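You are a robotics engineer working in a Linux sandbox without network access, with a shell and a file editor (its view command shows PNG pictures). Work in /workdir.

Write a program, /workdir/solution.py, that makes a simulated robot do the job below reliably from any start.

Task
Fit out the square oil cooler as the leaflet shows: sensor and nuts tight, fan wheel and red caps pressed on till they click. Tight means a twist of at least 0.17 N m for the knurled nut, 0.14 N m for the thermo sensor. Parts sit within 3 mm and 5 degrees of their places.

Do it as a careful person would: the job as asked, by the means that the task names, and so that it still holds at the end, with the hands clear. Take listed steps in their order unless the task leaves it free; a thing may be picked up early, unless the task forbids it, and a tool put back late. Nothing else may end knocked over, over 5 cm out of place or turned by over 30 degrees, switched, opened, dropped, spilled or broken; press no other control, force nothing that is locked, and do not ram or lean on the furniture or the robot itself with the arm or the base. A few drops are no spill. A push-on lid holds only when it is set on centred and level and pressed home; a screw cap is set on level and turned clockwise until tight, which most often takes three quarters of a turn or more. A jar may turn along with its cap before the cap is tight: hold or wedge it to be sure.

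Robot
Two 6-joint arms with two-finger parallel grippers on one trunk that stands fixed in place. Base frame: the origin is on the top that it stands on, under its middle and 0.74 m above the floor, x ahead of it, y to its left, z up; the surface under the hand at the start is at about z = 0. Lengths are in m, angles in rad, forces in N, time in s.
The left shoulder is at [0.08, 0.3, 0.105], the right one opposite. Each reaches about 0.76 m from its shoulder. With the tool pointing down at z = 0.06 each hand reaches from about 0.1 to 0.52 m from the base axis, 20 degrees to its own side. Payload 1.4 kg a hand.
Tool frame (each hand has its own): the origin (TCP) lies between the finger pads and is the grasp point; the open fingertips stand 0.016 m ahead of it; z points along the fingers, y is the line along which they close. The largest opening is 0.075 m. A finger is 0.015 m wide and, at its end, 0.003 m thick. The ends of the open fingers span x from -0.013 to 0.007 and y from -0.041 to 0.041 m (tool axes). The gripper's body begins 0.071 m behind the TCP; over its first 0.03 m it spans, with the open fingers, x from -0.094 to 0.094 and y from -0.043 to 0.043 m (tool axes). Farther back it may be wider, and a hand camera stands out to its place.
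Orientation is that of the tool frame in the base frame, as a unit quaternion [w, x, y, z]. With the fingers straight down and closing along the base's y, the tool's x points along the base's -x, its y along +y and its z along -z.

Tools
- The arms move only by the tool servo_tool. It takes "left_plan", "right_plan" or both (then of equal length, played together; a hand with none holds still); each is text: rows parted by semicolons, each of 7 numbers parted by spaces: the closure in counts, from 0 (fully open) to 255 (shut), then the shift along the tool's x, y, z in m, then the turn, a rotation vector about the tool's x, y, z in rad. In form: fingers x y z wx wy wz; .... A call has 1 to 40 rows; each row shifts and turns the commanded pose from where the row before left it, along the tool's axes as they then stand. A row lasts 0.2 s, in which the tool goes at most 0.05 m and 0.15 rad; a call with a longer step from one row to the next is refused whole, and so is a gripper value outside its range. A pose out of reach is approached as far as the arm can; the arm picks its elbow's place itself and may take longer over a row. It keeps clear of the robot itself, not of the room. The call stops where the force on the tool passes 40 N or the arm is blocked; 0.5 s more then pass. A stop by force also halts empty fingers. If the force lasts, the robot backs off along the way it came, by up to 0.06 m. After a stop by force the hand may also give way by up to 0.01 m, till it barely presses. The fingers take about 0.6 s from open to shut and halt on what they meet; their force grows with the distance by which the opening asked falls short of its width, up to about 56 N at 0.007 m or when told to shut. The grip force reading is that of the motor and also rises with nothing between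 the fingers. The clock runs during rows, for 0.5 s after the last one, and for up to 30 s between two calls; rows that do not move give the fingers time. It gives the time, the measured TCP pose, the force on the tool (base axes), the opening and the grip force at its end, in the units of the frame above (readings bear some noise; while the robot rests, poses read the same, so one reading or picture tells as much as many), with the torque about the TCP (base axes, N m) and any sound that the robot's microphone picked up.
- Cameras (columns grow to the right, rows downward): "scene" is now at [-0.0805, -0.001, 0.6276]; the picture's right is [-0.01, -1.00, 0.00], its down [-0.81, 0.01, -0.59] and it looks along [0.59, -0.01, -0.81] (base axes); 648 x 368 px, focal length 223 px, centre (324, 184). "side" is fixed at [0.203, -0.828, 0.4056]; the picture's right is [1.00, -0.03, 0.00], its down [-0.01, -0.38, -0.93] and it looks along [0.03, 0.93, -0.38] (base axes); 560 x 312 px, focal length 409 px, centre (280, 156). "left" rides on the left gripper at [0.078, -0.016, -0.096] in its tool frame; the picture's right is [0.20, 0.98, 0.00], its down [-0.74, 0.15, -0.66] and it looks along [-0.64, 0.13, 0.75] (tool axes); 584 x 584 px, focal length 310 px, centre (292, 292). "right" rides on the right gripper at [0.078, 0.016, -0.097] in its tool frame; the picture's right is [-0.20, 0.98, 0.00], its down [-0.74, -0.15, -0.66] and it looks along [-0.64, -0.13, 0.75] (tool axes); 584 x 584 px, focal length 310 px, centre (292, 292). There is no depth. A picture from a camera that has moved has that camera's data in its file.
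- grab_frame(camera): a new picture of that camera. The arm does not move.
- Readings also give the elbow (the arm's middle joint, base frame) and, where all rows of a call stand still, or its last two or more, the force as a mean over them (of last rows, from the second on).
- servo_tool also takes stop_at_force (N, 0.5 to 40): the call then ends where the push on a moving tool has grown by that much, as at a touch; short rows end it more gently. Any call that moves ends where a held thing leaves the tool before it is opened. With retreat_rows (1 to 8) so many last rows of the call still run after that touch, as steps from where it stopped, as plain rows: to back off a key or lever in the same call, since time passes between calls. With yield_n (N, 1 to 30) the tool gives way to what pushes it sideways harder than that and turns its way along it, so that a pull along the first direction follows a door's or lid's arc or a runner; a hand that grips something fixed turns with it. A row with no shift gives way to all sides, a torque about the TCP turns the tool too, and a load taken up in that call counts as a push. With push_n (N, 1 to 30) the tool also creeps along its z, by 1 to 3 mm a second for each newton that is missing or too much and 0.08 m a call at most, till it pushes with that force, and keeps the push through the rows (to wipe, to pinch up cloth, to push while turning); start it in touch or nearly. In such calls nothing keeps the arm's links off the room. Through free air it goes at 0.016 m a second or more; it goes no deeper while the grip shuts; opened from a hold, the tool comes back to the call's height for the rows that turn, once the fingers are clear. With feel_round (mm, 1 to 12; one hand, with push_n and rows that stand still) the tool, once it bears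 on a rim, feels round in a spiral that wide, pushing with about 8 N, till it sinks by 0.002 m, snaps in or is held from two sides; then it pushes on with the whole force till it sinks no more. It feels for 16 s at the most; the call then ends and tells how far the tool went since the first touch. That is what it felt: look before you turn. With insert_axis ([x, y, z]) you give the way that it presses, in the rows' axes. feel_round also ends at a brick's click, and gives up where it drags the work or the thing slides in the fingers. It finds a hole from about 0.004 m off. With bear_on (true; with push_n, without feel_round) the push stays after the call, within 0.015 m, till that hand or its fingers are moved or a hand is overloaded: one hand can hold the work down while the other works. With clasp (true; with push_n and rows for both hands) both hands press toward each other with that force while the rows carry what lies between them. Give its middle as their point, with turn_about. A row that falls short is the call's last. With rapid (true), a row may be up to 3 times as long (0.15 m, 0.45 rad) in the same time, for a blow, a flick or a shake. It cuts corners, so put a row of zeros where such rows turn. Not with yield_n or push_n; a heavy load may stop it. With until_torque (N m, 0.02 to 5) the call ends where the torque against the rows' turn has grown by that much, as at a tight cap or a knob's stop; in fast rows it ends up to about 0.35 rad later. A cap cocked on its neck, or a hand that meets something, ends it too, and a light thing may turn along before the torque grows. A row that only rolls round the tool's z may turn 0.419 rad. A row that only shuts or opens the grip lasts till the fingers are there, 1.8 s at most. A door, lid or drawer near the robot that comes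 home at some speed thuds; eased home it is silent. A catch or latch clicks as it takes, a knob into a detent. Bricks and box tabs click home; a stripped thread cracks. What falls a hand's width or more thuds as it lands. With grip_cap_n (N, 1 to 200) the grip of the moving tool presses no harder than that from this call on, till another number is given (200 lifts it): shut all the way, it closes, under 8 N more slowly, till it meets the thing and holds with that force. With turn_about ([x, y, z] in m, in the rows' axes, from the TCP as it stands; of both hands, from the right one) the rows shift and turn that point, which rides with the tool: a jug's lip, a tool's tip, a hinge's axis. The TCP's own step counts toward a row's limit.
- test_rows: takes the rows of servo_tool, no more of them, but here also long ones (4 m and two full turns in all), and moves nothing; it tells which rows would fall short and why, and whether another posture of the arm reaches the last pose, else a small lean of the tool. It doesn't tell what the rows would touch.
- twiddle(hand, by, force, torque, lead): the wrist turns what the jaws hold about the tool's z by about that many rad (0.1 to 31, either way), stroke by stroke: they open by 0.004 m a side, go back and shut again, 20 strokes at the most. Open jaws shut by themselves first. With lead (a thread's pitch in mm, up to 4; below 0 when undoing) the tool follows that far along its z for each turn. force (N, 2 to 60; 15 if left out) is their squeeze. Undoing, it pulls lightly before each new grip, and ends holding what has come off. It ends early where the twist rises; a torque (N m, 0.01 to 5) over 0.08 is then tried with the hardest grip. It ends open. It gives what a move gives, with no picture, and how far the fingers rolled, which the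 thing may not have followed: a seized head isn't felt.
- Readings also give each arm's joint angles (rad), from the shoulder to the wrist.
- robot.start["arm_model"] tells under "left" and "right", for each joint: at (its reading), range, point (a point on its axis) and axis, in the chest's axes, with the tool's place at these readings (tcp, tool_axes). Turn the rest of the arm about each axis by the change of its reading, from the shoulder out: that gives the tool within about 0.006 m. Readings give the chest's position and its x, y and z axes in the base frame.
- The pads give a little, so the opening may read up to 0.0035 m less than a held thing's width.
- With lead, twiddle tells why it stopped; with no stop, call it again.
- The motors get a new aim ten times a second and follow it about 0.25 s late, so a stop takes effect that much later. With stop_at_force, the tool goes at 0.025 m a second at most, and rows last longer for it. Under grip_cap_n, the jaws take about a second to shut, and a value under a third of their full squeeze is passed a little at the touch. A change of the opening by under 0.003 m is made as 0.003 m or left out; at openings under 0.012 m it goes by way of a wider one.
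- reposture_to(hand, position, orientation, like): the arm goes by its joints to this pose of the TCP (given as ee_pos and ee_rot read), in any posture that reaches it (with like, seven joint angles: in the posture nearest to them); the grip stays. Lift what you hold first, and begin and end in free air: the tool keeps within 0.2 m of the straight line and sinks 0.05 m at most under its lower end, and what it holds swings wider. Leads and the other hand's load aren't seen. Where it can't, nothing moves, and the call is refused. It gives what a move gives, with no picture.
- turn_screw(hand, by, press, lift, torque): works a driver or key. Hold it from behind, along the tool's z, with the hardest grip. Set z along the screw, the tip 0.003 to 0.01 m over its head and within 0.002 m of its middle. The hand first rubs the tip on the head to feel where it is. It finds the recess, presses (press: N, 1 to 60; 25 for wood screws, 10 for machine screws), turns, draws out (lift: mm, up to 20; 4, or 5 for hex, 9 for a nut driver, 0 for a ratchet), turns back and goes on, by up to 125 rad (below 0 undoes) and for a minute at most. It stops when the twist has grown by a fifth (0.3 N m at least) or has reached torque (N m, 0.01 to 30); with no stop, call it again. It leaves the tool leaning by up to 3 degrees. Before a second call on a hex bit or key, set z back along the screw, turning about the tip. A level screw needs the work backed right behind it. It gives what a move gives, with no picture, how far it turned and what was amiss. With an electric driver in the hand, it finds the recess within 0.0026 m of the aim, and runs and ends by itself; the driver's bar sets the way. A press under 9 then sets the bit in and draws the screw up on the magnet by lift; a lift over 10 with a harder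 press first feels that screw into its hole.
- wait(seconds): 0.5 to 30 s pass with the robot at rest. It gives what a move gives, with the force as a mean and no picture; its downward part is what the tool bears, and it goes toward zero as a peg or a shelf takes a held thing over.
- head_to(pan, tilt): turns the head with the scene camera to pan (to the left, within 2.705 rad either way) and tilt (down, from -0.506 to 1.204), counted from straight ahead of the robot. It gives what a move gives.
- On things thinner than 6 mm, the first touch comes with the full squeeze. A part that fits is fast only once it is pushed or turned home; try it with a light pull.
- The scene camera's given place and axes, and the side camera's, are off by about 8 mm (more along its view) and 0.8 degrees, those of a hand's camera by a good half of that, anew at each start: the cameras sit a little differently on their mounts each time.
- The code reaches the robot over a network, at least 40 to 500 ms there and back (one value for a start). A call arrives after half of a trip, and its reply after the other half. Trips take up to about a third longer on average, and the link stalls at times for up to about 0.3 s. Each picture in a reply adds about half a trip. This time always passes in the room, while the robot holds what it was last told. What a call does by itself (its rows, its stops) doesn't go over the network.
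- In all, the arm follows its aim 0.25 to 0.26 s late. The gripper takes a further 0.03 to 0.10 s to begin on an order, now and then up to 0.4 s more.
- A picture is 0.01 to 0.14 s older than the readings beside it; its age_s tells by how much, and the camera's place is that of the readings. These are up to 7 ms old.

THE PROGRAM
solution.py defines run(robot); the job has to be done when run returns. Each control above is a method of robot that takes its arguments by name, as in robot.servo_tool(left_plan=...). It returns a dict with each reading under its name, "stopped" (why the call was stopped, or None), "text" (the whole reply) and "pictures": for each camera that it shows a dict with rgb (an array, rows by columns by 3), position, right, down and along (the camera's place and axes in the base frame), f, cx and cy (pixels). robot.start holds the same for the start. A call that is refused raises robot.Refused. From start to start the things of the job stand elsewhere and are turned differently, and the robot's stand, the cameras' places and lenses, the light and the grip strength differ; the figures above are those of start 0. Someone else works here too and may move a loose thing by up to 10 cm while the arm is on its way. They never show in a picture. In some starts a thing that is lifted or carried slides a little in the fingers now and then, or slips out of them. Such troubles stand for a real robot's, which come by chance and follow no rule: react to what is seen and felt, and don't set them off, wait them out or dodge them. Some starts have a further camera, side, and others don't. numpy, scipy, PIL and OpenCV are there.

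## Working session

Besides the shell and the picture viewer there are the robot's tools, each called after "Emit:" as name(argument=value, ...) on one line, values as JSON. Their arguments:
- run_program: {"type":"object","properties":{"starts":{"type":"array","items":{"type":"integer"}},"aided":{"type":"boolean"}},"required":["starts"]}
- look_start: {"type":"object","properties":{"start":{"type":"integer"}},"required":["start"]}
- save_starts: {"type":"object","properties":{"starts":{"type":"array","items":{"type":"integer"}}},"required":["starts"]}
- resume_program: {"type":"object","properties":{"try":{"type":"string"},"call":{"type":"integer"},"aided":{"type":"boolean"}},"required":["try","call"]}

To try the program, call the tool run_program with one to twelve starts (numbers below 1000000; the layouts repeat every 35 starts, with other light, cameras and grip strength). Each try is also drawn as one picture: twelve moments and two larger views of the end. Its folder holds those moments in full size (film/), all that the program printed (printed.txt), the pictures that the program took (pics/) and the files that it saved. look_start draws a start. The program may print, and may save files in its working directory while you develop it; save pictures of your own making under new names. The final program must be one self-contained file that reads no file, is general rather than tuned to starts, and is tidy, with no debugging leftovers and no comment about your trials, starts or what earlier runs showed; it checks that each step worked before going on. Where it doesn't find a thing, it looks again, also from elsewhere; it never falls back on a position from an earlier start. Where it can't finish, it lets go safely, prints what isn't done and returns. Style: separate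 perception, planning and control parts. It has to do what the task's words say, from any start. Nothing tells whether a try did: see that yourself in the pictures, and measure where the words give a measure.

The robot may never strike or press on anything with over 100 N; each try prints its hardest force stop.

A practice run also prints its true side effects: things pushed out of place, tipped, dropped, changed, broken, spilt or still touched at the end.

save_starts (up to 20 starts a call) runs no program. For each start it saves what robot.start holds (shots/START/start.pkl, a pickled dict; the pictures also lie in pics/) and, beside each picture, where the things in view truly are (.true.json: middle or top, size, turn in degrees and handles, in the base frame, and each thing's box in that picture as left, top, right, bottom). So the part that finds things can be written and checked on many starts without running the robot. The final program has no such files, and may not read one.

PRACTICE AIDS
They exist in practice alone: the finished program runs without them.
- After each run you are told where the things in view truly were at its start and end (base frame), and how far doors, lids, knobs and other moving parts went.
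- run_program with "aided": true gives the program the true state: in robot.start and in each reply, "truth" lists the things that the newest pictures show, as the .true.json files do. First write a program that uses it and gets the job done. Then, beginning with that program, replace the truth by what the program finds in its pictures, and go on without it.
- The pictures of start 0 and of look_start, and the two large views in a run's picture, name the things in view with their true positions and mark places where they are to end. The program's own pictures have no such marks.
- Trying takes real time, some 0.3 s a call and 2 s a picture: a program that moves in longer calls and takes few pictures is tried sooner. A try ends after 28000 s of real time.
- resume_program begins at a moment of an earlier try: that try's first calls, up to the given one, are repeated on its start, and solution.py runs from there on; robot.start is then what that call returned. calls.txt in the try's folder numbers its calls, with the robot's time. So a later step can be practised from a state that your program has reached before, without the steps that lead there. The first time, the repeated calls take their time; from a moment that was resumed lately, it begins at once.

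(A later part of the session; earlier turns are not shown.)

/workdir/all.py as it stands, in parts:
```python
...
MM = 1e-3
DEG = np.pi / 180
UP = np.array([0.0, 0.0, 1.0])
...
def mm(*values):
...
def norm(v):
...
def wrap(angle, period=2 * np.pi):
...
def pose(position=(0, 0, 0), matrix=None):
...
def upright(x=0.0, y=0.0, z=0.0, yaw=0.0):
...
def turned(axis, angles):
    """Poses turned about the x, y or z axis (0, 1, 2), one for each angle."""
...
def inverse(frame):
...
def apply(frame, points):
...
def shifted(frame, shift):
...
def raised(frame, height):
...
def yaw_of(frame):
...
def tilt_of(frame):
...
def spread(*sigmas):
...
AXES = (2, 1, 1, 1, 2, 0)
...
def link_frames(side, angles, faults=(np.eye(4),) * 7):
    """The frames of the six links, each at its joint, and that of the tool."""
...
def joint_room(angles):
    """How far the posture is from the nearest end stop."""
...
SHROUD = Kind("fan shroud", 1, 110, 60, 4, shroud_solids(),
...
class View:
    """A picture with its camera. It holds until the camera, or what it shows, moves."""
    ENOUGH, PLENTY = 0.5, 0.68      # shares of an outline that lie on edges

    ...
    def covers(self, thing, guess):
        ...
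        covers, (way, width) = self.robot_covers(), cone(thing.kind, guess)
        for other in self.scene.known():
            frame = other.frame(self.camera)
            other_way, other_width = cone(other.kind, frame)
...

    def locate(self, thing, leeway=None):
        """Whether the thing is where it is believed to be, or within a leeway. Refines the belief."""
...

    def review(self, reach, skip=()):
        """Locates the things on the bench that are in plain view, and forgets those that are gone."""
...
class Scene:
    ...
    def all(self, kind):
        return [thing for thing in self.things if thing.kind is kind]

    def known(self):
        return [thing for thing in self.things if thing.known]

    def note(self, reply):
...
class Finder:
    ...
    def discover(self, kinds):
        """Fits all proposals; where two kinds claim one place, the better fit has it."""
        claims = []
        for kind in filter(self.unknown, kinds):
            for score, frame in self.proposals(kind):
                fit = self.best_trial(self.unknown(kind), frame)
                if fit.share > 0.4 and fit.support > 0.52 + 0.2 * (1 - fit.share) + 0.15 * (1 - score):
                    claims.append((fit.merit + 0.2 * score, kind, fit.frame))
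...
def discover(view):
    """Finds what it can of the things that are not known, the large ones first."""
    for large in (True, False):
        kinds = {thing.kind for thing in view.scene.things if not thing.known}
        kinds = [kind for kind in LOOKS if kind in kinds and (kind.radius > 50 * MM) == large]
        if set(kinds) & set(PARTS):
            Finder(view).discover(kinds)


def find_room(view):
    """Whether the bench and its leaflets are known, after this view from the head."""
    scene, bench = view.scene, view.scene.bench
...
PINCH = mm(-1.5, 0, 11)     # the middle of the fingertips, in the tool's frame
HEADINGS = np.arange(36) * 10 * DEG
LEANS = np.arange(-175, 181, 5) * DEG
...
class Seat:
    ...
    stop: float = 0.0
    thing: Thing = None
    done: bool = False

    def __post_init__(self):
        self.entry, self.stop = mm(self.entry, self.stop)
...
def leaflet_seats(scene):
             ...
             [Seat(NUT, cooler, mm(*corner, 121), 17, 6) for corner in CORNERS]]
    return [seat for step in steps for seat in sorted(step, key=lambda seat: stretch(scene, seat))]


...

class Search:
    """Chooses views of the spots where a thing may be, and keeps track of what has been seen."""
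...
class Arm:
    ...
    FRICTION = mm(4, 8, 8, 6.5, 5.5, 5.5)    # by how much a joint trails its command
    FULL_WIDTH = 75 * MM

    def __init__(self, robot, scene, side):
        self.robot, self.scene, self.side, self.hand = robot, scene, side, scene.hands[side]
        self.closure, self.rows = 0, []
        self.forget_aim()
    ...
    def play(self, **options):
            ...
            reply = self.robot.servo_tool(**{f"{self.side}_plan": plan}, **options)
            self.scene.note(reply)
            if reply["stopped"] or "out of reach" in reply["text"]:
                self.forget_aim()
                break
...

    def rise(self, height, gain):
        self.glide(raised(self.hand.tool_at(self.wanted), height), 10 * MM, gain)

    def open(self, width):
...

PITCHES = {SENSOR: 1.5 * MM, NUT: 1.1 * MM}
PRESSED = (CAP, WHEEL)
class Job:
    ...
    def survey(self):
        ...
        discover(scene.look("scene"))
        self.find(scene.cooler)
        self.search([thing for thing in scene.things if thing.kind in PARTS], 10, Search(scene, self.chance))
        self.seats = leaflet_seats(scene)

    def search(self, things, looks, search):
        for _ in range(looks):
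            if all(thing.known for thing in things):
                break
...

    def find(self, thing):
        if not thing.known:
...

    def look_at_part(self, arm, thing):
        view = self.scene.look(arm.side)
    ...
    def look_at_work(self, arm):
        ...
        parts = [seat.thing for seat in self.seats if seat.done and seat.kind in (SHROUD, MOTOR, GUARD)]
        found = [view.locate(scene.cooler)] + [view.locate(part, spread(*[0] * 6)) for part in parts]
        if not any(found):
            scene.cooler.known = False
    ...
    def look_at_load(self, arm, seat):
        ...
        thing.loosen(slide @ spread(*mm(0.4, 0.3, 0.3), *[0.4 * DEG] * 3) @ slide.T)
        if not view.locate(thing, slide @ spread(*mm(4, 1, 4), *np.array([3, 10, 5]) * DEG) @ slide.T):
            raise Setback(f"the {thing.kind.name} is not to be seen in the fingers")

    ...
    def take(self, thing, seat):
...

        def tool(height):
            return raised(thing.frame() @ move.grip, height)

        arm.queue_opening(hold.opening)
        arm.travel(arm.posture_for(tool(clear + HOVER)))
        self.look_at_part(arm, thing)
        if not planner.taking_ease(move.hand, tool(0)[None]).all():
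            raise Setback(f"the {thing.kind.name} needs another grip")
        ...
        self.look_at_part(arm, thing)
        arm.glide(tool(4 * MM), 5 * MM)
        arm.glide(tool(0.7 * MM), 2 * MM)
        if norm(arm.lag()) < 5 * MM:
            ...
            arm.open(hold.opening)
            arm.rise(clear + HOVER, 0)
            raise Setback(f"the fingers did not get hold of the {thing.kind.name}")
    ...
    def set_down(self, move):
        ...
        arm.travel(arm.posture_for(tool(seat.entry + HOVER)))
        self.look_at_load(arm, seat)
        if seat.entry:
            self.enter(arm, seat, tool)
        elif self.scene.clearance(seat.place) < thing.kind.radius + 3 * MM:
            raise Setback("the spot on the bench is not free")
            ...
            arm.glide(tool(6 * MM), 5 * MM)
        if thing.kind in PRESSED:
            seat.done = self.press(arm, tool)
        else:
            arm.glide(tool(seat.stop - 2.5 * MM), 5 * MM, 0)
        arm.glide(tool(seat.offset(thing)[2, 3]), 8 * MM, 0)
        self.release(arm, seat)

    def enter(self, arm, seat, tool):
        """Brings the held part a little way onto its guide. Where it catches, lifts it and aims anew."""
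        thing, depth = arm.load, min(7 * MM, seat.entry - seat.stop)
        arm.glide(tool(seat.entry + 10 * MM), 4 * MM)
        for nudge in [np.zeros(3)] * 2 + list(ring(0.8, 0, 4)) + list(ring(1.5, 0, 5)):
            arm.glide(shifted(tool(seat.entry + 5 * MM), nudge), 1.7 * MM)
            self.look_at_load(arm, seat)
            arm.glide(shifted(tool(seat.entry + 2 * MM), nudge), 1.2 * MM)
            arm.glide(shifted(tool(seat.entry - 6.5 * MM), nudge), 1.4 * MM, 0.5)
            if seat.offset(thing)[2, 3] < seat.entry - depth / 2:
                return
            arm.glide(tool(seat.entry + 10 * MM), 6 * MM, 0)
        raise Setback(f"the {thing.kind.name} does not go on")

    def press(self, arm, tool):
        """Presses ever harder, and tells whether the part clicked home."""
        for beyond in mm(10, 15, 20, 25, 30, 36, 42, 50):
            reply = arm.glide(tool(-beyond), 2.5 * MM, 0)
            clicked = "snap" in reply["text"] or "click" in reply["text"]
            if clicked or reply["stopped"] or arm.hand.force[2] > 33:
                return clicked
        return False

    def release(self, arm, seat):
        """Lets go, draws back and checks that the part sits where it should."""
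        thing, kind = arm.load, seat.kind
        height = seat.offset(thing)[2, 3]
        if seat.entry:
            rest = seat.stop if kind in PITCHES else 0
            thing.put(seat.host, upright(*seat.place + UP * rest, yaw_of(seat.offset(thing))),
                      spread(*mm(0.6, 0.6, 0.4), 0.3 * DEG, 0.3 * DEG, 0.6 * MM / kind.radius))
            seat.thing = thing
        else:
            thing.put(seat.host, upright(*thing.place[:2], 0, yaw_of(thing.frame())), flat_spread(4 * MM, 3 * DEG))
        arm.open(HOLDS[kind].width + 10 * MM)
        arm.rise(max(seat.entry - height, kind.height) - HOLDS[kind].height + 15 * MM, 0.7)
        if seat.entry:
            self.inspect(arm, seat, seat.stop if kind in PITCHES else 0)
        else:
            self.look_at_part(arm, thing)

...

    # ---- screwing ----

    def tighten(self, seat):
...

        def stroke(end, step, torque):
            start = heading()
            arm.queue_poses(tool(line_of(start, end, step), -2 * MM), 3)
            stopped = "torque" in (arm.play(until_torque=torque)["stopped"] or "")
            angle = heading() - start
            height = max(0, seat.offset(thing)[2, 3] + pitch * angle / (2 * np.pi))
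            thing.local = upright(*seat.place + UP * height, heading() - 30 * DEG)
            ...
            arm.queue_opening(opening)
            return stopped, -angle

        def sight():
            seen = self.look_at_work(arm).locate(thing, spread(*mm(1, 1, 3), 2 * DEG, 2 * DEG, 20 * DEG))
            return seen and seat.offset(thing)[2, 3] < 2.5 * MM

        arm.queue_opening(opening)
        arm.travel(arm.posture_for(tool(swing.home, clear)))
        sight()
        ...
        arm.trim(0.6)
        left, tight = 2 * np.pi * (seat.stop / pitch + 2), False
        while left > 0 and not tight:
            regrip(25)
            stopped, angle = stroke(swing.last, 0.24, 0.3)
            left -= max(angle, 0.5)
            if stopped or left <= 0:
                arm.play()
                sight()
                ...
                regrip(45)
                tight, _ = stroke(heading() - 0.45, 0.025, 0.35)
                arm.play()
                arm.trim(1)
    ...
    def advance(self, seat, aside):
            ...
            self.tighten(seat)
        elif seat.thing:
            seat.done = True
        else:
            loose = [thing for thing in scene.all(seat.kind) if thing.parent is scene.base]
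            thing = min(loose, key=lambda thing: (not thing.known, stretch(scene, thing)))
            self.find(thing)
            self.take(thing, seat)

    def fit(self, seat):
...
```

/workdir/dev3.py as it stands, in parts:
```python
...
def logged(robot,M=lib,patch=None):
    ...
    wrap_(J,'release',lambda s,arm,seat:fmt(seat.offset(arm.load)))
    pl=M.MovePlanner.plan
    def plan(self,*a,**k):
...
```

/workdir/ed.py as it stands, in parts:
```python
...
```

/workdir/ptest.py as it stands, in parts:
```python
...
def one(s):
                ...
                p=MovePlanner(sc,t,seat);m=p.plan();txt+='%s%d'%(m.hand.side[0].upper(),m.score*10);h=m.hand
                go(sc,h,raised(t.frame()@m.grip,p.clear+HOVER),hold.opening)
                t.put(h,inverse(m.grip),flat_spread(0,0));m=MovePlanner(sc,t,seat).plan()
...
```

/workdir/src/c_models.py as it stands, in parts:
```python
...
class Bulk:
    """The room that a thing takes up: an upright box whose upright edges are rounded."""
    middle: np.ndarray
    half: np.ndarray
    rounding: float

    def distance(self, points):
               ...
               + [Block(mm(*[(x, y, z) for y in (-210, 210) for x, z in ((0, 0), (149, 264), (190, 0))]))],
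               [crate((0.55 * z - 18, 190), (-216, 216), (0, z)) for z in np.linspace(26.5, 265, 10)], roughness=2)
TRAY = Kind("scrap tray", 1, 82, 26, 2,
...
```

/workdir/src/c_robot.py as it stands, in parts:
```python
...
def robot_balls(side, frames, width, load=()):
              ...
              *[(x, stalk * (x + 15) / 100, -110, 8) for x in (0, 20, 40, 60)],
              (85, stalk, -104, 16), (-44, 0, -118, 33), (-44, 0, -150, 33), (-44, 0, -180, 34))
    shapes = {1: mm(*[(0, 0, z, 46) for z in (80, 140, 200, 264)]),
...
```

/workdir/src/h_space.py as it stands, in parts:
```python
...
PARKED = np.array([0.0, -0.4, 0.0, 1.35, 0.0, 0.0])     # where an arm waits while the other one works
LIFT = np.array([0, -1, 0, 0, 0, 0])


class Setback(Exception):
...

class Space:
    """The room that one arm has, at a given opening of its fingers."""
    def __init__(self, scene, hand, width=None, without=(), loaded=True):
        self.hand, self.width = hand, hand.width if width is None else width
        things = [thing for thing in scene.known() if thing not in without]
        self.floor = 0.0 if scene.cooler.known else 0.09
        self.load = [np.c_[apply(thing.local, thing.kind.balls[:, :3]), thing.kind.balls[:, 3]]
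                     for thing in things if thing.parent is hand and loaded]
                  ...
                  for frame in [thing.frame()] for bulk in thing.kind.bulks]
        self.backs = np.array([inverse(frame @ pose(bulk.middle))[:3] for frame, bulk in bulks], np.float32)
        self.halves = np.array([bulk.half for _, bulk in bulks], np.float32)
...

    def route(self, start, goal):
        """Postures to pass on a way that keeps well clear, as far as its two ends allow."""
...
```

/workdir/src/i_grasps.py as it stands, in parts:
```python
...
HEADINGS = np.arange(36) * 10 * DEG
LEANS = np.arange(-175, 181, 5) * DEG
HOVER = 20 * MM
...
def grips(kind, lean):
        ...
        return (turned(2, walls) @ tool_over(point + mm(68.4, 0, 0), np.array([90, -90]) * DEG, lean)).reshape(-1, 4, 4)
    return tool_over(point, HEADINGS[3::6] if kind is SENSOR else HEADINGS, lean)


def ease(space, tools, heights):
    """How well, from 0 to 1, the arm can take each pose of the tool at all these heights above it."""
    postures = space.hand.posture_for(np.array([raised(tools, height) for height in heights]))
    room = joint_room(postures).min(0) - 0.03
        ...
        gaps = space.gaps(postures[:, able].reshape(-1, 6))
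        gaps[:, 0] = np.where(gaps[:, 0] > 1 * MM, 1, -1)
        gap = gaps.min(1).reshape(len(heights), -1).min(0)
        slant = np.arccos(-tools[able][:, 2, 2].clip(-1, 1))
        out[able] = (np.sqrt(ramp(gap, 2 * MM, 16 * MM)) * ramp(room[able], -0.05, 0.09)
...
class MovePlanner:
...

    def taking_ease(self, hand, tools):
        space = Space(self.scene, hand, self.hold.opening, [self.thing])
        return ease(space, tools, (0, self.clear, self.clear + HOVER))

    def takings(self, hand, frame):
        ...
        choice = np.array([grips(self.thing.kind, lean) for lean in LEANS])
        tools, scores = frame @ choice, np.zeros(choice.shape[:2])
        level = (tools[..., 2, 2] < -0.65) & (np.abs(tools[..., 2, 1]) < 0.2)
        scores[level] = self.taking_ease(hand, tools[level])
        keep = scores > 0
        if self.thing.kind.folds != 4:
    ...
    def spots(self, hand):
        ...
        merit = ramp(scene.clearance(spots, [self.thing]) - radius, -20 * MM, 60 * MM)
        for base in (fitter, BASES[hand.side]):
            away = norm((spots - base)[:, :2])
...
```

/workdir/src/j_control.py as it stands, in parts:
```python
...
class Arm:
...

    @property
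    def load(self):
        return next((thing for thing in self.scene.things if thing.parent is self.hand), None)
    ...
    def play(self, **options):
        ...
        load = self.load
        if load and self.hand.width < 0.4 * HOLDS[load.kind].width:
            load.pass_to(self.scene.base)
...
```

```bash
cd /workdir && cp -r src src_016 && cat > p1.py <<'E'
from ed import sub
f='src/c_models.py'
sub(f,'''    """The room that a thing takes up: an upright box whose upright edges are rounded."""
    middle: np.ndarray
    half: np.ndarray
    rounding: float
''','''    """The room that a thing takes up: a box whose upright edges are rounded. It may lean ahead."""
    middle: np.ndarray
    half: np.ndarray
    rounding: float
    lean: float = 0.0
''')
sub(f,'''[crate((0.55 * z - 18, 190), (-216, 216), (0, z)) for z in np.linspace(26.5, 265, 10)], roughness=2)''',
'''[Bulk(mm(75, 0, 132), mm(7, 213, 156), 0.0, 29.5 * DEG), crate((-8, 190), (-212, 212), (0, 3))],
               roughness=2)''')
f='src/c_robot.py'
sub(f,'(85, stalk, -104, 16)','(85, stalk, -104, 17)')
f='src/h_space.py'
sub(f,'''        things = [thing for thing in scene.known() if thing not in without]
        self.floor = 0.0 if scene.cooler.known else 0.09
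''','''        things = [thing for thing in scene.known() if thing not in without]
        self.floor = 0.0 if scene.cooler.known else COOLER.height
''')
sub(f,'inverse(frame @ pose(bulk.middle))[:3] for frame, bulk in bulks], np.float32)','inverse(frame @ pose(bulk.middle) @ turned(1, bulk.lean))[:3]\n                               for frame, bulk in bulks], np.float32)')
s=open(f).read();i=s.index('    def route(self')
s=s[:i]+'''    def ways_out(self, posture):
        """Postures higher up, or farther back, than this one."""
        tool = self.hand.tool_at(posture)
        tools = [drawn_back(tool, height, slope) for height in mm(20, 50, 90, 140) for slope in SLOPES]
        postures = np.vstack([self.hand.posture_for(np.array(tools)), posture + np.outer((0.08, 0.18, 0.3, 0.45), LIFT)])
        return postures[np.isfinite(postures).all(1)]

    def route(self, start, goal):
        """Postures to pass on a way that keeps well clear, as far as its two ends allow."""
        ends = np.array([start, goal])
        end_gaps, end_places = self.gaps(ends), self.hand.tool_at(ends)[:, :3, 3]
        margins = np.full(end_gaps.shape[1], 20 * MM)
        margins[0] = 20 * MM if self.floor else 75 * MM

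        def clear(postures, care):
            away = norm(self.hand.tool_at(postures)[:, None, :3, 3] - end_places)
            needs = (end_gaps - 1.5 * MM + 0.2 * care ** 2 * np.maximum(away - 10 * MM, 0)[..., None]).min(1)
            return (self.gaps(postures) > np.minimum(needs, care * margins)).all(1)

        chance = np.random.default_rng(0)
        stops = np.vstack([self.ways_out(end) for end in ends])
        for count, care in ((0, 1), (60, 1), (200, 0.7), (300, 0.4)):
            extra = (start + chance.uniform(-0.2, 1.2, (count, 1)).clip(0, 1) * (goal - start)
                     + chance.uniform(0, 1, (count, 1)) * chance.normal(0.5 * LIFT, 0.35, (count, 6)))
            nodes = np.vstack([stops, extra]).clip(LOWEST + 0.08, HIGHEST - 0.06)
            nodes = np.vstack([ends, nodes[clear(nodes, care)]])
            way = shortest_way(nodes, lambda a, b: clear(line_of(a, b, 0.03), care).all())
            if way:
                return nodes[way]
        raise Setback("there is no free way for the arm")


def shortest_way(nodes, passable):
    """The way from the first posture to the second, trying only those legs that it would take."""
    lengths = norm((nodes[:, None] - nodes) * (1, 1, 1, 0.7, 0.5, 0.3))
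    lengths += 0.05 + 0.05 * lengths ** 2
    tried = set()
    for _ in range(250):
        before = dijkstra(lengths, indices=1, return_predecessors=True)[1]
        if before[0] < 0:
            break
        way = [0]
        while way[-1] != 1:
            way.append(before[way[-1]])
        for a, b in set(zip(way, way[1:])) - tried:
            tried.add((a, b))
            if not passable(nodes[a], nodes[b]):
                lengths[a, b] = lengths[b, a] = 0
        if lengths[way[:-1], way[1:]].all():
            return way
    return []


'''
open(f,'w').write(s)
sub(f,'''LIFT = np.array([0, -1, 0, 0, 0, 0])
''','''LIFT = np.array([0, -1, 0, 0, 0, 0])
SLOPES = (0.0, 1.5)
''')
sub(f,'''class Space:''','''def drawn_back(tools, height, slope):
    """The tool raised; on a slope it also backs off against the way that it leans."""
    out = raised(tools, height)
    out[..., :2, 3] -= slope * max(height - 5 * MM, 0) * tools[..., :2, 2]
    return out


class Space:''')
f='src/i_grasps.py'
sub(f,'def ease(space, tools, heights):','def ease(space, tools, heights, slope=0.0):')
sub(f,'np.array([raised(tools, height) for height in heights])','np.array([drawn_back(tools, height, slope) for height in heights])')
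sub(f,'''        gaps[:, 0] = np.where(gaps[:, 0] > 1 * MM, 1, -1)
''','''        gaps[:, 0] = np.where(gaps[:, 0] > 1 * MM, 1, -1)
        gaps[:, 1] -= 15 * MM
''')
sub(f,'''        return ease(space, tools, (0, self.clear, self.clear + HOVER))
''','''        return np.array([ease(space, tools, (0, self.clear, self.clear + HOVER), slope) * (1 - 0.1 * slope)
                         for slope in SLOPES])
''')
sub(f,'''    def taking_ease(self, hand, tools):
''','''    def taking_ease(self, hand, tools):
        """One row for each slope on which the hand may come and go."""
''')
sub(f,'(tools[..., 2, 2] < -0.65)','(tools[..., 2, 2] < -0.53)')
sub(f,'scores[level] = self.taking_ease(hand, tools[level])','scores[level] = self.taking_ease(hand, tools[level]).max(0)')
sub(f,'''        for base in (fitter, BASES[hand.side]):''','''        merit *= ramp(spots[:, 0], 0.06, 0.16)
        for base in (fitter, BASES[hand.side]):''')
sub('ptest.py','raised(t.frame()@m.grip,p.clear+HOVER)','drawn_back(t.frame()@m.grip,p.clear+HOVER,SLOPES[p.taking_ease(h,(t.frame()@m.grip)[None]).argmax()])')
E
python3 p1.py && time python3 ptest.py
```

```text
0 11s 
1 9s 
2 9s 
3 10s 
4 10s 
5 9s 
6 8s 
7 21s whL2
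8 13s 
9 8s sp FAIL(there is no way  [0.62 0.02])
10 9s 
11 58s spL0L0L0L0 LOOP nuL5/8 nuR1/23
12 9s 
13 9s 
14 16s spR2
15 9s 
16 8s 
17 9s 
18 12s 
19 11s seL2/21
20 8s 
21 7s 
22 7s 
23 9s 
24 9s 
25 10s 
26 8s wh FAIL(there is no way  [0.62 0.82])
27 14s 
28 9s nu FAIL(there is no way  [0.7  0.04])
29 16s se FAIL(there is no way  [0.66 0.02])
30 10s 
31 9s 
32 17s 
33 11s 
34 9s 
real	3m33.630s
user	5m56.781s
sys	0m55.327s
```

```bash
cd /workdir && cat > t1.py <<'E'
from ptest import *
def names(sc,wo): return ['floor','other','self']+['stand']*len(ROBOT_STANDS)+[t.kind.name+str(i) for t in sc.known() if t is not wo for i,b in enumerate(t.kind.bulks)]
for s,p in((9,(.62,.02)),(29,(.66,.02)),(28,(.7,.04)),(11,(.63,-.06))):
    sc=make(s);t=min([t for t in sc.known() if t.kind in PARTS],key=lambda t:norm(t.place[:2]-p));N=names(sc,t);print(s,t.kind.name)
    for h in sc.hands.values():
        sp=Space(sc,h,HOLDS[t.kind].opening,[t]);rows=[]
        for lean in np.arange(20,60,2.5):
            H=np.arange(-90,90,5);T=pose(t.place)@tool_over(HOLDS[t.kind].point(lean*DEG),H*DEG,lean*DEG);q=h.posture_for(T);room=joint_room(q)
            for hd,qq,r in zip(H,q,room):
                if r>0.0:
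                    g=sp.gaps(qq[None])[0];f=g[0];g[0]=1 if f>0 else f;rows.append((g.min()*1e3,lean,hd,r,N[g.argmin()],f*1e3))
        for r in sorted(rows,reverse=True)[:4]: print('   ',h.side,'gap %.1f lean %.0f head %d room %.2f %s floor %.1f'%r)
sc=make(11);print(fmt(sc.cooler.frame()))
t=sc.all(SPACER)[0];N=names(sc,t)
for seat in leaflet_seats(sc)[3:5]:
  print(fmt(seat.frame()))
  for h in sc.hands.values():
    sp=Space(sc,h,.03,[t]);rows=[]
    for lean in np.arange(-30,50,5):
        T=seat.frame()@tool_over(HOLDS[t.kind].point(lean*DEG),HEADINGS,lean*DEG);e=ease(sp,T,(seat.stop,seat.entry+HOVER))
        if e.max():
            q=h.posture_for(np.array([raised(T[e.argmax()],z) for z in(seat.stop,seat.entry+HOVER)]));g=sp.gaps(q).min(0);print(h.side,lean,e.max().round(2),q[0],g.min().round(3),N[g.argmin()])
E
python3 t1.py
```

```text
9 rubber spacer
    left gap -6.2 lean 52 head 20 room 0.29 floor floor -6.2
    left gap -6.2 lean 52 head 15 room 0.49 floor floor -6.2
    left gap -7.2 lean 52 head 10 room 0.62 leaflet0 floor -6.2
    left gap -7.3 lean 50 head 15 room 0.37 leaflet0 floor 0.1
    right gap 6.3 lean 50 head 60 room 0.48 leaflet0 floor 0.1
    right gap 4.7 lean 50 head 55 room 0.58 leaflet0 floor 0.1
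    right gap 3.6 lean 48 head 65 room 0.16 leaflet0 floor 4.6
    right gap 3.2 lean 50 head 50 room 0.65 leaflet0 floor 0.1
29 thermo sensor
    left gap 2.5 lean 50 head -5 room 0.33 leaflet0 floor 6.1
    left gap 0.4 lean 50 head -10 room 0.40 leaflet0 floor 6.1
    left gap -0.2 lean 52 head 0 room 0.38 floor floor -0.2
    left gap -0.2 lean 52 head -5 room 0.48 floor floor -0.2
    right gap 13.0 lean 50 head 15 room 0.17 knurled nut0 floor 6.1
    right gap 11.5 lean 50 head 40 room 0.17 knurled nut0 floor 6.1
    right gap 6.1 lean 50 head 20 room 0.24 knurled nut0 floor 6.1
    right gap 5.1 lean 50 head 35 room 0.24 knurled nut0 floor 6.1
28 knurled nut
    left gap -9.5 lean 55 head -15 room 0.49 floor floor -9.5
    left gap -10.5 lean 55 head -10 room 0.45 oil cooler5 floor -9.5
    left gap -14.4 lean 52 head -15 room 0.34 oil cooler5 floor -3.2
    left gap -15.1 lean 55 head -5 room 0.39 oil cooler5 floor -9.5
11 knurled nut
    left gap -9.5 lean 55 head 5 room 0.05 floor floor -9.5
    left gap -9.5 lean 55 head 0 room 0.33 floor floor -9.5
    left gap -10.8 lean 55 head -5 room 0.46 leaflet0 floor -9.5
    left gap -12.0 lean 55 head -10 room 0.56 leaflet0 floor -9.5
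    right gap 4.1 lean 50 head 75 room 0.18 leaflet0 floor 3.1
    right gap 2.0 lean 50 head 70 room 0.43 leaflet0 floor 3.1
    right gap 0.1 lean 50 head 65 room 0.59 leaflet0 floor 3.1
    right gap -1.8 lean 50 head 60 room 0.70 leaflet0 floor 3.1
(222.0 241.0 0.0 | tilt 0.0 0.0 yaw 81.0)
(162.1 323.4 45.0 | tilt 0.0 0.0 yaw 81.0)
(139.6 181.1 45.0 | tilt 0.0 0.0 yaw 81.0)
left 10 0.3 [-0.95 -0.52  0.8   1.12  0.03 -0.27] 0.009 stand
left 15 0.41 [-0.98 -0.61  0.84  1.11  0.11 -0.47] 0.01 oil cooler3
left 20 0.5 [-1.04 -0.7   0.88  1.08  0.16 -0.51] 0.009 oil cooler3
left 25 0.47 [-1.11 -0.78  0.92  1.07  0.23 -0.57] 0.009 oil cooler3
left 30 0.42 [-1.2  -0.87  0.96  1.06  0.31 -0.63] 0.009 oil cooler3
left 35 0.37 [-1.31 -0.94  1.    1.06  0.41 -0.71] 0.009 oil cooler3
left 40 0.32 [-1.44 -1.    1.03  1.07  0.53 -0.81] 0.009 oil cooler3
left 45 0.27 [-1.6  -1.03  1.06  1.1   0.66 -0.94] 0.008 stand
right -30 0.21 [ 1.15  0.64 -0.25  1.02  0.52  1.87] 0.01 oil cooler3
right 30 0.45 [ 1.4   0.5  -0.16  0.7   0.02 -0.  ] 0.009 oil cooler3
right 35 0.4 [ 1.4   0.42 -0.01  0.54  0.02 -0.  ] 0.009 oil cooler3
right 40 0.36 [ 1.4   0.35  0.12  0.39  0.02 -0.  ] 0.009 oil cooler3
right 45 0.32 [1.4  0.3  0.25 0.23 0.02 0.  ] 0.009 oil cooler3
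```

```bash
cd /workdir && cat > p1.py <<'E'
from ed import sub
sub('src/c_robot.py','(85, stalk, -104, 17)','(85, stalk, -104, 14)')
f='src/i_grasps.py'
sub(f,'LEANS = np.arange(-175, 181, 5) * DEG','LEANS = np.r_[-40:45:5, 45:56:2] * DEG')
sub(f,'HEADINGS[3::6] if kind is SENSOR else HEADINGS','HEADINGS')
sub(f,'''        tools, scores = frame @ choice, np.zeros(choice.shape[:2])
        level = (tools[..., 2, 2] < -0.53) & (np.abs(tools[..., 2, 1]) < 0.2)
        scores[level] = self.taking_ease(hand, tools[level]).max(0)
''','''        scores = self.taking_ease(hand, frame @ choice).max(0)
        if self.thing.kind is SENSOR:
            scores *= 1 - 1.3 * np.abs(wrap(HEADINGS - 30 * DEG, 60 * DEG))
''')
E
python3 p1.py; cat > t1.py <<'E'
from ptest import *
def names(sc,wo): return ['floor','other','self']+['stand']*len(ROBOT_STANDS)+[t.kind.name+str(i) for t in sc.known() if t is not wo for i,b in enumerate(t.kind.bulks)]
sc=make(11);print(fmt(sc.cooler.frame()))
t=sc.all(SPACER)[0];N=names(sc,t)
for seat in leaflet_seats(sc)[3:4]:
  for h in sc.hands.values():
    sp=Space(sc,h,.03,[t]);rows=[]
    for lean in np.arange(-40,80,5):
      for hd in HEADINGS:
        T=seat.frame()@tool_over(HOLDS[t.kind].point(lean*DEG),hd,lean*DEG)
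        q=h.posture_for(np.array([raised(T,z) for z in(seat.stop,seat.entry+HOVER)]))
        if joint_room(q).min()>0:
            g=sp.gaps(q);rows.append((g.min()*1e3,lean,hd/DEG,joint_room(q).min(),N[g.min(0).argmin()],g.min(1).argmin(),str(q[0])))
    for r in sorted(rows,reverse=True)[:8]: print('   ',h.side,'gap %.1f lean %.0f head %d room %.2f %s at %d %s'%r)
for s in range(35):
    sc=make(s);print(s,np.round([min(stretch(sc,x) for x in leaflet_seats(sc)),max(stretch(sc,x) for x in leaflet_seats(sc))],2),end='; ')
E
python3 t1.py;python3 ptest.py [9,29,19,7]
```

```text
(222.0 241.0 0.0 | tilt 0.0 0.0 yaw 81.0)
    left gap 4.8 lean 20 head 320 room 0.00 stand at 0 [ 0.11 -0.87  0.93  1.23  0.2  -0.58]
    left gap 1.6 lean 25 head 320 room 0.02 stand at 0 [-0.01 -0.95  0.95  1.23  0.28 -0.67]
    left gap -3.0 lean 30 head 320 room 0.01 stand at 0 [-0.16 -1.01  0.97  1.26  0.39 -0.81]
    left gap -3.5 lean 15 head 300 room 0.01 self at 0 [ 0.21 -0.79  0.9   1.21  0.04 -0.15]
    left gap -8.0 lean 35 head 310 room 0.06 stand at 0 [-0.23 -1.15  1.01  1.25  0.41 -0.68]
    left gap -8.0 lean 30 head 310 room 0.07 stand at 0 [-0.06 -1.08  0.99  1.22  0.28 -0.53]
    left gap -9.3 lean 25 head 310 room 0.05 stand at 0 [ 0.06 -0.99  0.96  1.21  0.2  -0.44]
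    left gap -9.6 lean 25 head 260 room 0.00 stand at 0 [ 0.47 -0.93  0.95  1.24 -0.3   0.75]
    right gap -9.2 lean 70 head 350 room 1.04 other at 0 [ 1.46  0.68  0.02 -0.34 -0.2   0.09]
    right gap -9.4 lean 75 head 350 room 1.02 stand at 0 [ 1.46  0.68  0.1  -0.52 -0.21  0.07]
    right gap -10.4 lean 65 head 350 room 0.90 other at 1 [ 1.45  0.69 -0.09 -0.16 -0.19  0.11]
    right gap -11.0 lean 70 head 0 room 1.07 oil cooler0 at 0 [ 1.4   0.67  0.04 -0.36  0.01  0.01]
    right gap -11.0 lean 65 head 0 room 0.92 oil cooler0 at 0 [ 1.4   0.68 -0.07 -0.19  0.01  0.01]
    right gap -14.0 lean 75 head 29 room 0.86 oil cooler0 at 0 [ 1.24  0.77 -0.07 -0.38  0.67 -0.19]
    right gap -14.0 lean 75 head 20 room 1.06 oil cooler0 at 0 [ 1.29  0.72  0.04 -0.48  0.46 -0.12]
    right gap -14.0 lean 75 head 10 room 1.01 oil cooler0 at 0 [ 1.35  0.68  0.1  -0.53  0.24 -0.05]
0 [0.16 0.39]; 1 [0.17 0.41]; 2 [0.12 0.35]; 3 [0.2  0.47]; 4 [0.18 0.41]; 5 [0.14 0.41]; 6 [0.19 0.43]; 7 [0.12 0.45]; 8 [0.11 0.43]; 9 [0.15 0.42]; 10 [0.17 0.41]; 11 [0.1  0.37]; 12 [0.17 0.4 ]; 13 [0.14 0.41]; 14 [0.17 0.38]; 15 [0.17 0.44]; 16 [0.22 0.43]; 17 [0.15 0.36]; 18 [0.22 0.46]; 19 [0.14 0.43]; 20 [0.14 0.41]; 21 [0.19 0.43]; 22 [0.18 0.4 ]; 23 [0.17 0.42]; 24 [0.18 0.42]; 25 [0.19 0.42]; 26 [0.19 0.54]; 27 [0.14 0.36]; 28 [0.15 0.39]; 29 [0.2  0.42]; 30 [0.13 0.46]; 31 [0.13 0.42]; 32 [0.19 0.4 ]; 33 [0.16 0.37]; 34 [0.14 0.44]; 9 16s spR2L8
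29 23s seR2/13
19 14s seL2/21
7 20s nuL2/24
```

```bash
cd /workdir && cat > p1.py <<'E'
from ed import sub
f='src/i_grasps.py'
sub(f,'''    return [seat for step in steps for seat in sorted(step, key=lambda seat: stretch(scene, seat))]
''','''    seats = [seat for step in steps for seat in sorted(step, key=lambda seat: stretch(scene, seat))]
    for seat in seats:
        if seat.kind is SPACER and stretch(scene, seat) < 0.125:
            seat.stop = 45 * MM     # the arm's own foot is in the way lower down
    return seats
''')
sub(f,'''    thing: Thing = None
    done: bool = False
''','''    thing: Thing = None
    wound: float = 0.0
    done: bool = False
''')
sub(f,'''HEADINGS = np''','''TIP = mm(3, 0, 16)          # where shut fingers that lean ahead touch first
HEADINGS = np''')
sub(f,'''class Search:''','''def plan_press(scene, seat, chance):
    """How shut fingertips can bear on the middle of a part's top."""
    tools = np.concatenate([tool_over(UP * seat.kind.height, HEADINGS, lean) @ pose(PINCH - TIP)
                            for lean in np.arange(6, 37, 5) * DEG])
    moves = []
    for hand in scene.hands.values():
        scores = ease(Space(scene, hand, 0.0, [seat.thing]), seat.frame() @ tools, (0, seat.stop + HOVER))
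        scores *= chance.uniform(0.93, 1, len(scores))
        moves.append(Move(scores.max(), hand, tools[scores.argmax()], seat))
    if not best_move(moves).score:
        raise Setback(f"there is no room to press the {seat.kind.name}")
    return best_move(moves)


class Search:''')
f='src/f_scene.py'
s=open(f).read();i=s.index('    def locate(self');j=s.index('    def review(self')
s=s[:i]+'''    def locate(self, thing, leeway=None, least=SOME):
        """Whether the thing is where it is believed to be, or within a leeway. Refines the belief."""
        if leeway is None:
            leeway = thing.drift(5 * MM, 4 * DEG * bool(thing.kind.folds))
        doubt = 1.5 * thing.doubt(self.camera)
        fit = self.match(thing, doubt)
        found = fit.support > least and fit.share > 0.05 and fit.surprise < 5
        if leeway.any() and fit.share and (fit.support < self.PLENTY or fit.surprise > 4):
            other = self.match(thing, doubt + leeway)
            better = other.merit > fit.merit + 0.03 / np.sqrt(fit.share) or fit.surprise > 4 or not found
            if better and other.support > least + 0.05 and other.share > 0.15 and other.surprise < 5:
                fit, found = other, True
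                thing.loosen(leeway)
        if found:
            self.accept(thing, fit, thing.kind.radius, thing.kind.roughness)
        return found

'''+s[j:]
open(f,'w').write(s)
sub(f,'    ENOUGH, PLENTY = 0.5, 0.68      # shares','    FAINT, SOME, ENOUGH, PLENTY = 0.37, 0.45, 0.5, 0.68      # shares')
sub(f,'''        return [thing for thing in self.things if thing.known]''','''        return [thing for thing in self.things
                if thing.known and (self.cooler.known or not isinstance(thing.parent, Thing))]''')
f='src/g_finder.py'
sub(f,'''                if fit.share > 0.4 and fit.support > 0.52 + 0.2 * (1 - fit.share) + 0.15 * (1 - score):''',
'''                share = min(1.0, fit.share * (2 if kind is COOLER and shrouded else 1))
                if share > 0.4 and fit.support > 0.52 + 0.2 * (1 - share) + 0.15 * (1 - score):''')
sub(f,'''        claims = []
''','''        claims, shrouded = [], self.scene.all(SHROUD)[0].parent is self.scene.cooler
''')
sub(f,'''    for large in (True, False):
''','''    last_seen = {thing: thing.local for thing in view.scene.things if not thing.known}
    for large in (True, False):
''')
sub(f,'''            Finder(view).discover(kinds)
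''','''            Finder(view).discover(kinds)
    for thing, local in last_seen.items():
        if not thing.known:
            thing.local = local
''')
f='src/f_scene.py'
sub(f,'''        for other in self.scene.known():
            frame''','''        for other in self.scene.known(thing is self.scene.cooler):
            frame''')
sub(f,'''    def known(self):
        return [thing for thing in self.things
                if thing.known and (self.cooler.known or not isinstance(thing.parent, Thing))]''','''    def known(self, riders=False):
        """The things whose places are known; if asked, also those that ride on a lost cooler."""
        return [thing for thing in self.things
                if thing.known and (riders or self.cooler.known or not isinstance(thing.parent, Thing))]''')
f='src/j_control.py'
sub(f,'''    FULL_WIDTH''','''    STIFFNESS = np.array([80, 80, 80, 10, 10, 10])    # of the joints, N m per rad
    FULL_WIDTH''')
sub(f,'self.closure, self.rows = 0, []','self.closure, self.rows, self.clicked = 0, [], False')
sub(f,'''            self.scene.note(reply)
''','''            self.scene.note(reply)
            self.clicked |= "snap" in reply["text"] or "click" in reply["text"]
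''')
sub(f,'''    def rise(self, height, gain):
        self.glide(raised(self.hand.tool_at(self.wanted), height), 10 * MM, gain)
''','''    def rise(self, height, gain, slope=0.0):
        start = self.hand.tool_at(self.wanted)
        self.trim(gain)
        self.queue_poses([drawn_back(start, level, slope) for level in line_of(0, height, 10 * MM)])
        self.play()

    def bear_down(self, posture, force):
        """Presses the fingertips down, by aiming each soft joint as far past the posture as it will yield."""
        frames = link_frames(self.side, posture)
        levers = [np.cross(frame[:3, axis], apply(frames[-1], TIP) - frame[:3, 3])[2]
                  for frame, axis in zip(frames, AXES)]
        self.queue_postures(line_of(self.wanted, posture - force * np.array(levers) / self.STIFFNESS, 0.015))
        return self.play()
''')
f='src/k_job.py'
sub(f,'NUT: 1.1 * MM}','NUT: 1.0 * MM}')
sub(f,'''        self.find(scene.cooler)
        self.search([thing for thing in scene.things if thing.kind in PARTS], 10, Search(scene, self.chance))
''','''        self.find([scene.cooler])
        parts = [thing for thing in scene.things if thing.kind in PARTS]
        self.search(parts, len(parts), 10, Search(scene, self.chance))
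''')
sub(f,'''    def search(self, things, looks, search):
        for _ in range(looks):
            if all(thing.known for thing in things):''','''    def search(self, things, count, looks, search):
        for _ in range(looks):
            if sum(thing.known for thing in things) >= count:''')
s=open(f).read();i=s.index('    def find(self');j=s.index('    def look_at_part')
s=s[:i]+'''    def find(self, things):
        """The handiest of some like things, searched for if need be."""
        if not any(thing.known for thing in things):
            if things[0].kind.radius > 20 * MM:
                discover(self.scene.look("scene"))
            self.search(things, 1, 12, Search(self.scene, self.chance, things[0]))
        if not any(thing.known for thing in things):
            raise Setback(f"the {things[0].kind.name} is not to be found")
        return min(things, key=lambda thing: (not thing.known, stretch(self.scene, thing)))

'''+s[j:]
i=s.index('    def enter(self');j=s.index('    # ---- screwing')
s=s[:i]+'''    def enter(self, arm, seat, tool):
        """Brings the held part a little way onto its guide. Where it catches, wiggles it, then aims anew."""
        thing = arm.load

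        def caught():
            return seat.offset(thing)[2, 3] > seat.entry - min(7 * MM, seat.entry - seat.stop) / 2

        arm.glide(tool(seat.entry + 10 * MM), 4 * MM)
        for nudge in [np.zeros(3), *ring(1.2, 0, 3), *ring(2.2, 0, 5)]:
            arm.glide(shifted(tool(seat.entry + 5 * MM), nudge), 1.7 * MM)
            self.look_at_load(arm, seat)
            arm.glide(shifted(tool(seat.entry + 2 * MM), nudge), 1.2 * MM)
            arm.glide(shifted(tool(seat.entry - 6.5 * MM), nudge), 1.4 * MM, 0.5)
            if caught():
                arm.queue_poses([shifted(tool(seat.entry - 6.5 * MM), nudge + wiggle)
                                 for wiggle in [*ring(0.7, 0, 6), *ring(1.3, 0, 10), 0]])
                arm.play()
            if not caught():
                return
            arm.glide(tool(seat.entry + 10 * MM), 6 * MM, 0)
        raise Setback(f"the {thing.kind.name} does not go on")

    def release(self, arm, seat):
        """Lets go, draws back and checks that the part sits where it should."""
        thing, kind = arm.load, seat.kind
        height, rest = seat.offset(thing)[2, 3], seat.stop * (kind in PRESSED or kind in PITCHES)
        if seat.entry:
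            thing.put(seat.host, upright(*seat.place + UP * rest, yaw_of(seat.offset(thing))),
                      spread(*mm(0.6, 0.6, 0.4 + (kind in PRESSED)), 0.3 * DEG, 0.3 * DEG, 0.6 * MM / kind.radius))
            seat.thing, seat.wound = thing, 0.0
        else:
            thing.put(seat.host, upright(*thing.place[:2], 0, yaw_of(thing.frame())), flat_spread(4 * MM, 3 * DEG))
        arm.open(HOLDS[kind].width + 10 * MM)
        arm.rise(max(seat.entry - height, kind.height) - HOLDS[kind].height + 15 * MM, 0.7)
        if seat.entry:
            self.inspect(arm, seat, rest / 2 if kind in PRESSED else rest)
            seat.done = arm.clicked if kind in PRESSED else not rest
        else:
            self.look_at_part(arm, thing)

    def inspect(self, arm, seat, height):
        """A part that does not sit at this height over its seat counts as loose again."""
        thing = seat.thing
        seen = self.look_at_work(arm).locate(thing, spread(*mm(2, 2, 6), *[4 * DEG] * 3), View.FAINT)
        offset = raised(seat.offset(thing), -height)
        if not (seen and norm(offset[:3, 3]) < 3 * MM and tilt_of(offset) < 5 * DEG):
            self.unseat(seat, seen)

    def unseat(self, seat, seen):
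        seat.thing.pass_to(self.scene.base)
        seat.thing.known, seat.thing = seen, None
        raise Setback(f"the {seat.kind.name} is not home")

    # ---- pressing ----

    def press(self, seat):
        """Presses on a part with shut fingers, ever harder, until it clicks."""
        move = plan_press(self.scene, seat, self.chance)
        arm = self.use(move.hand)

        def tool(height):
            return raised(seat.frame() @ move.grip, seat.stop + height)

        arm.queue_opening(0)
        arm.travel(arm.posture_for(tool(HOVER)))
        arm.glide(tool(10 * MM), 4 * MM)
        self.inspect(arm, seat, seat.stop / 2)
        arm.glide(tool(3 * MM), 2 * MM)
        arm.glide(tool(-2 * MM), 2 * MM)
        touch = arm.wanted
        for force in (9, 15, 21, 26, 30, 33):
            if arm.bear_down(touch, force)["stopped"] or arm.clicked:
                break
        arm.bear_down(touch, 0)
        arm.glide(tool(HOVER), 8 * MM, 0)
        if not arm.clicked:
            raise Setback(f"the {seat.kind.name} does not click")
        seat.thing.local[2, 3] = seat.place[2]
        self.inspect(arm, seat, 0)
        seat.done = True

'''+s[j:]
open(f,'w').write(s)
sub(f,'''        found = [view.locate(scene.cooler)] + [view.locate(part, spread(*[0] * 6)) for part in parts]
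''','''        for thing in [scene.cooler] + parts:
            thing.loosen(spread(0.25 * MM, 0.25 * MM, 0, 0, 0, 0.1 * DEG))
        found = [view.locate(scene.cooler, least=View.FAINT if parts else View.SOME)]
        found += [view.locate(part, np.zeros((6, 6)), View.FAINT) for part in parts]
''')
sub(f,'''        if not view.locate(thing, slide @ spread(*mm(4, 1, 4), *np.array([3, 10, 5]) * DEG) @ slide.T):
''','''        leeway = slide @ spread(*mm(4, 1, 4), *np.array([3, 10, 10]) * DEG) @ slide.T
        if not view.locate(thing, leeway, View.FAINT) and seat.entry:
''')
sub(f,'''        def tool(height):
            return raised(thing.frame() @ move.grip, height)

''','''        def tool(height):
            return drawn_back(thing.frame() @ move.grip, height, SLOPES[way])

        way = planner.taking_ease(move.hand, thing.frame() @ move.grip[None]).argmax()
''')
sub(f,'tool(0)[None]).all():','tool(0)[None])[way].all():')
sub(f,'''        arm.glide(tool(4 * MM), 5 * MM)
        arm.glide(tool(0.7''','''        arm.glide(tool(4.5 * MM), 5 * MM)
        arm.glide(tool(0.7''')
sub(f,'arm.rise(clear + HOVER, 0)','arm.rise(clear + HOVER, 0, SLOPES[way])',0)
sub(f,'''        if thing.kind in PRESSED:
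            seat.done = self.press(arm, tool)
        else:
            arm.glide(tool(seat.stop - 2.5 * MM), 5 * MM, 0)
''','''        arm.glide(tool(seat.stop - 2.5 * MM), 5 * MM, 0)
''')
sub(f,'''        self.look_at_load(arm, seat)
        if seat.entry:
''','''        self.look_at_load(arm, seat)
        arm.clicked = False
        if seat.entry:
''')
sub(f,'''        arm.glide(tool(3 * MM), 2 * MM)
''','''        arm.clicked = False
        arm.glide(tool(3 * MM), 2 * MM)
''')
sub(f,'''        def stroke(end, step, torque):
            start = heading()
            arm.queue_poses(tool(line_of(start, end, step), -2 * MM), 3)
            stopped = "torque" in (arm.play(until_torque=torque)["stopped"] or "")
            angle = heading() - start
''','''        def stroke(headings, torque):
            start = heading()
            arm.queue_poses(tool(headings, -2 * MM), 3)
            stopped = arm.play(until_torque=torque)["stopped"] or ""
            angle = heading() - start
            seat.wound -= angle
''')
sub(f,'''            return stopped, -angle
''','''            return stopped

        def run_down():
            """Briskly while the thread is sure to run free, then gently."""
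            start = heading()
            free = np.clip(start + seat.wound - length + 0.9, swing.last, start)
            return stroke(np.r_[line_of(start, free, 0.24), line_of(free, swing.last, 0.09)], 0.22)
''')
sub(f,'''        left, tight = 2 * np.pi * (seat.stop / pitch + 2), False
        while left > 0 and not tight:
            regrip(25)
            stopped, angle = stroke(swing.last, 0.24, 0.3)
            left -= max(angle, 0.5)
            if stopped or left <= 0:
''','''        length, tight = 2 * np.pi * seat.stop / pitch, False
        strokes = int((max(length - seat.wound, 0) + 6) / (swing.first - swing.last - 0.4)) + 3
        while strokes and not tight:
            regrip(25)
            strokes -= 1
            if run_down() or not strokes:
''')
sub(f,'''                tight, _ = stroke(heading() - 0.45, 0.025, 0.35)
''','''                tight = "torque" in stroke(line_of(heading(), heading() - 0.5, 0.025), 0.33)
''')
sub(f,'''        self.find(scene.cooler)
        held''','''        self.find([scene.cooler])
        held''')
sub(f,'''        elif seat.thing:
            seat.done = True
        else:
            loose = [thing for thing in scene.all(seat.kind) if thing.parent is scene.base]
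            thing = min(loose, key=lambda thing: (not thing.known, stretch(scene, thing)))
            self.find(thing)
            self.take(thing, seat)
''','''        elif seat.thing and seat.kind in PRESSED:
            self.press(seat)
        elif seat.thing:
            seat.done = True
        else:
            self.take(self.find([thing for thing in scene.all(seat.kind) if thing.parent is scene.base]), seat)
''')
sub('dev3.py',"    pl=M.MovePlanner.plan","    wrap_(J,'press',lambda s,seat:seat.kind.name)\n    pl=M.MovePlanner.plan")
E
python3 p1.py; cat > solution.py <<'E'
import sys; sys.path.insert(0,'/workdir')
import dev3
def patch(M,log):
    t=M.Job.tighten
    def tighten(self,seat):
        if seat.kind is M.NUT and seat is not self.seats[-4]: seat.done=True
        else: t(self,seat)
    M.Job.tighten=tighten
def run(robot): dev3.logged(robot,patch=patch)
E
timeout 500 python3 fake.py | tail; python3 ptest.py [11]; python3 -m pyflakes all.py
```

```text
Trying again: the thermo sensor is not to be found.
Trying again: the thermo sensor is not to be found.
Trying again: the thermo sensor is not to be found.
Trying again: the thermo sensor is not to be found.
Trying again: the thermo sensor is not to be found.
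Giving up: the thermo sensor is not to be found.
Not done: thermo sensor, port cap, port cap, rubber spacer, rubber spacer, rubber spacer, rubber spacer, fan shroud, fan motor, fan wheel, fan guard, knurled nut, knurled nut, knurled nut, knurled nut.
calls 185 views 72 real s 164
11 17s nuL5/8 nuR2/23
python3.13: No module named pyflakes
```

```bash
cd /workdir && cat > p1.py <<'E'
from ed import sub
f='src/k_job.py'
sub(f,'''        if seat.entry:
            self.inspect(arm, seat, rest / 2 if kind in PRESSED else rest)
            seat.done = arm.clicked if kind in PRESSED else not rest
        else:
''','''        if kind in PRESSED and arm.clicked:
            seat.fasten()
        elif seat.entry:
            self.inspect(arm, seat, rest / 2 if kind in PRESSED else rest)
            seat.done = not rest
        else:
''')
sub(f,'''        seat.thing.local[2, 3] = seat.place[2]
        self.inspect(arm, seat, 0)
        seat.done = True
''','''        seat.fasten()
''')
sub(f,'spread(*mm(2, 2, 6), *[4 * DEG] * 3), View.FAINT','spread(*mm(2, 2, 6, 70, 70, 170)), View.FAINT')
sub(f,'''        elif seat.thing and seat.kind in PRESSED:
''','''        elif seat.thing and seat.kind in PRESSED and aside:
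            self.unseat(seat, True)
        elif seat.thing and seat.kind in PRESSED:
''')
sub('src/i_grasps.py','''    @property
    def turns''','''    def fasten(self):
        self.thing.local[2, 3], self.done = self.place[2], True

    @property
    def turns''')
sub('src/j_control.py','self.hand.width < 0.4 * HOLDS[load.kind].width','self.hand.width < max(HOLDS[load.kind].width - 8 * MM, 1.2 * MM)')
E
python3 p1.py; python3 -c "import lib"; grep -h "grip_cap_n': 50" runs/016*/out.txt | cut -c1-150
```

```text
#209 t399 l servo 1 {'grip_cap_n': 50} p [276.3 486.5  60.4] F [0.8, -0.2, 2.6] [0.13, 0.02, 0.03] w 3.5 56.1 
#262 t482 l servo 1 {'grip_cap_n': 50} p [495.2 452.9  35.7] F [-2.0, -1.1, -0.4] [-0.06, -0.01, 0.0] w 39.4 50.1 
#226 t449 l servo 1 {'grip_cap_n': 50} p [210.7 599.8  59.7] F [0.2, -0.3, 2.7] [-0.06, 0.18, 0.07] w 4.0 54.0 
#238 t466 l servo 1 {'grip_cap_n': 50} p [209.7 597.   60.1] F [0.2, -0.8, 1.4] [0.12, 0.02, 0.03] w 4.0 53.6 
#278 t535 l servo 1 {'grip_cap_n': 50} p [581.4 621.5  37.2] F [-3.3, -1.6, -0.2] [0.05, -0.09, 0.02] w 39.6 53.9 
```

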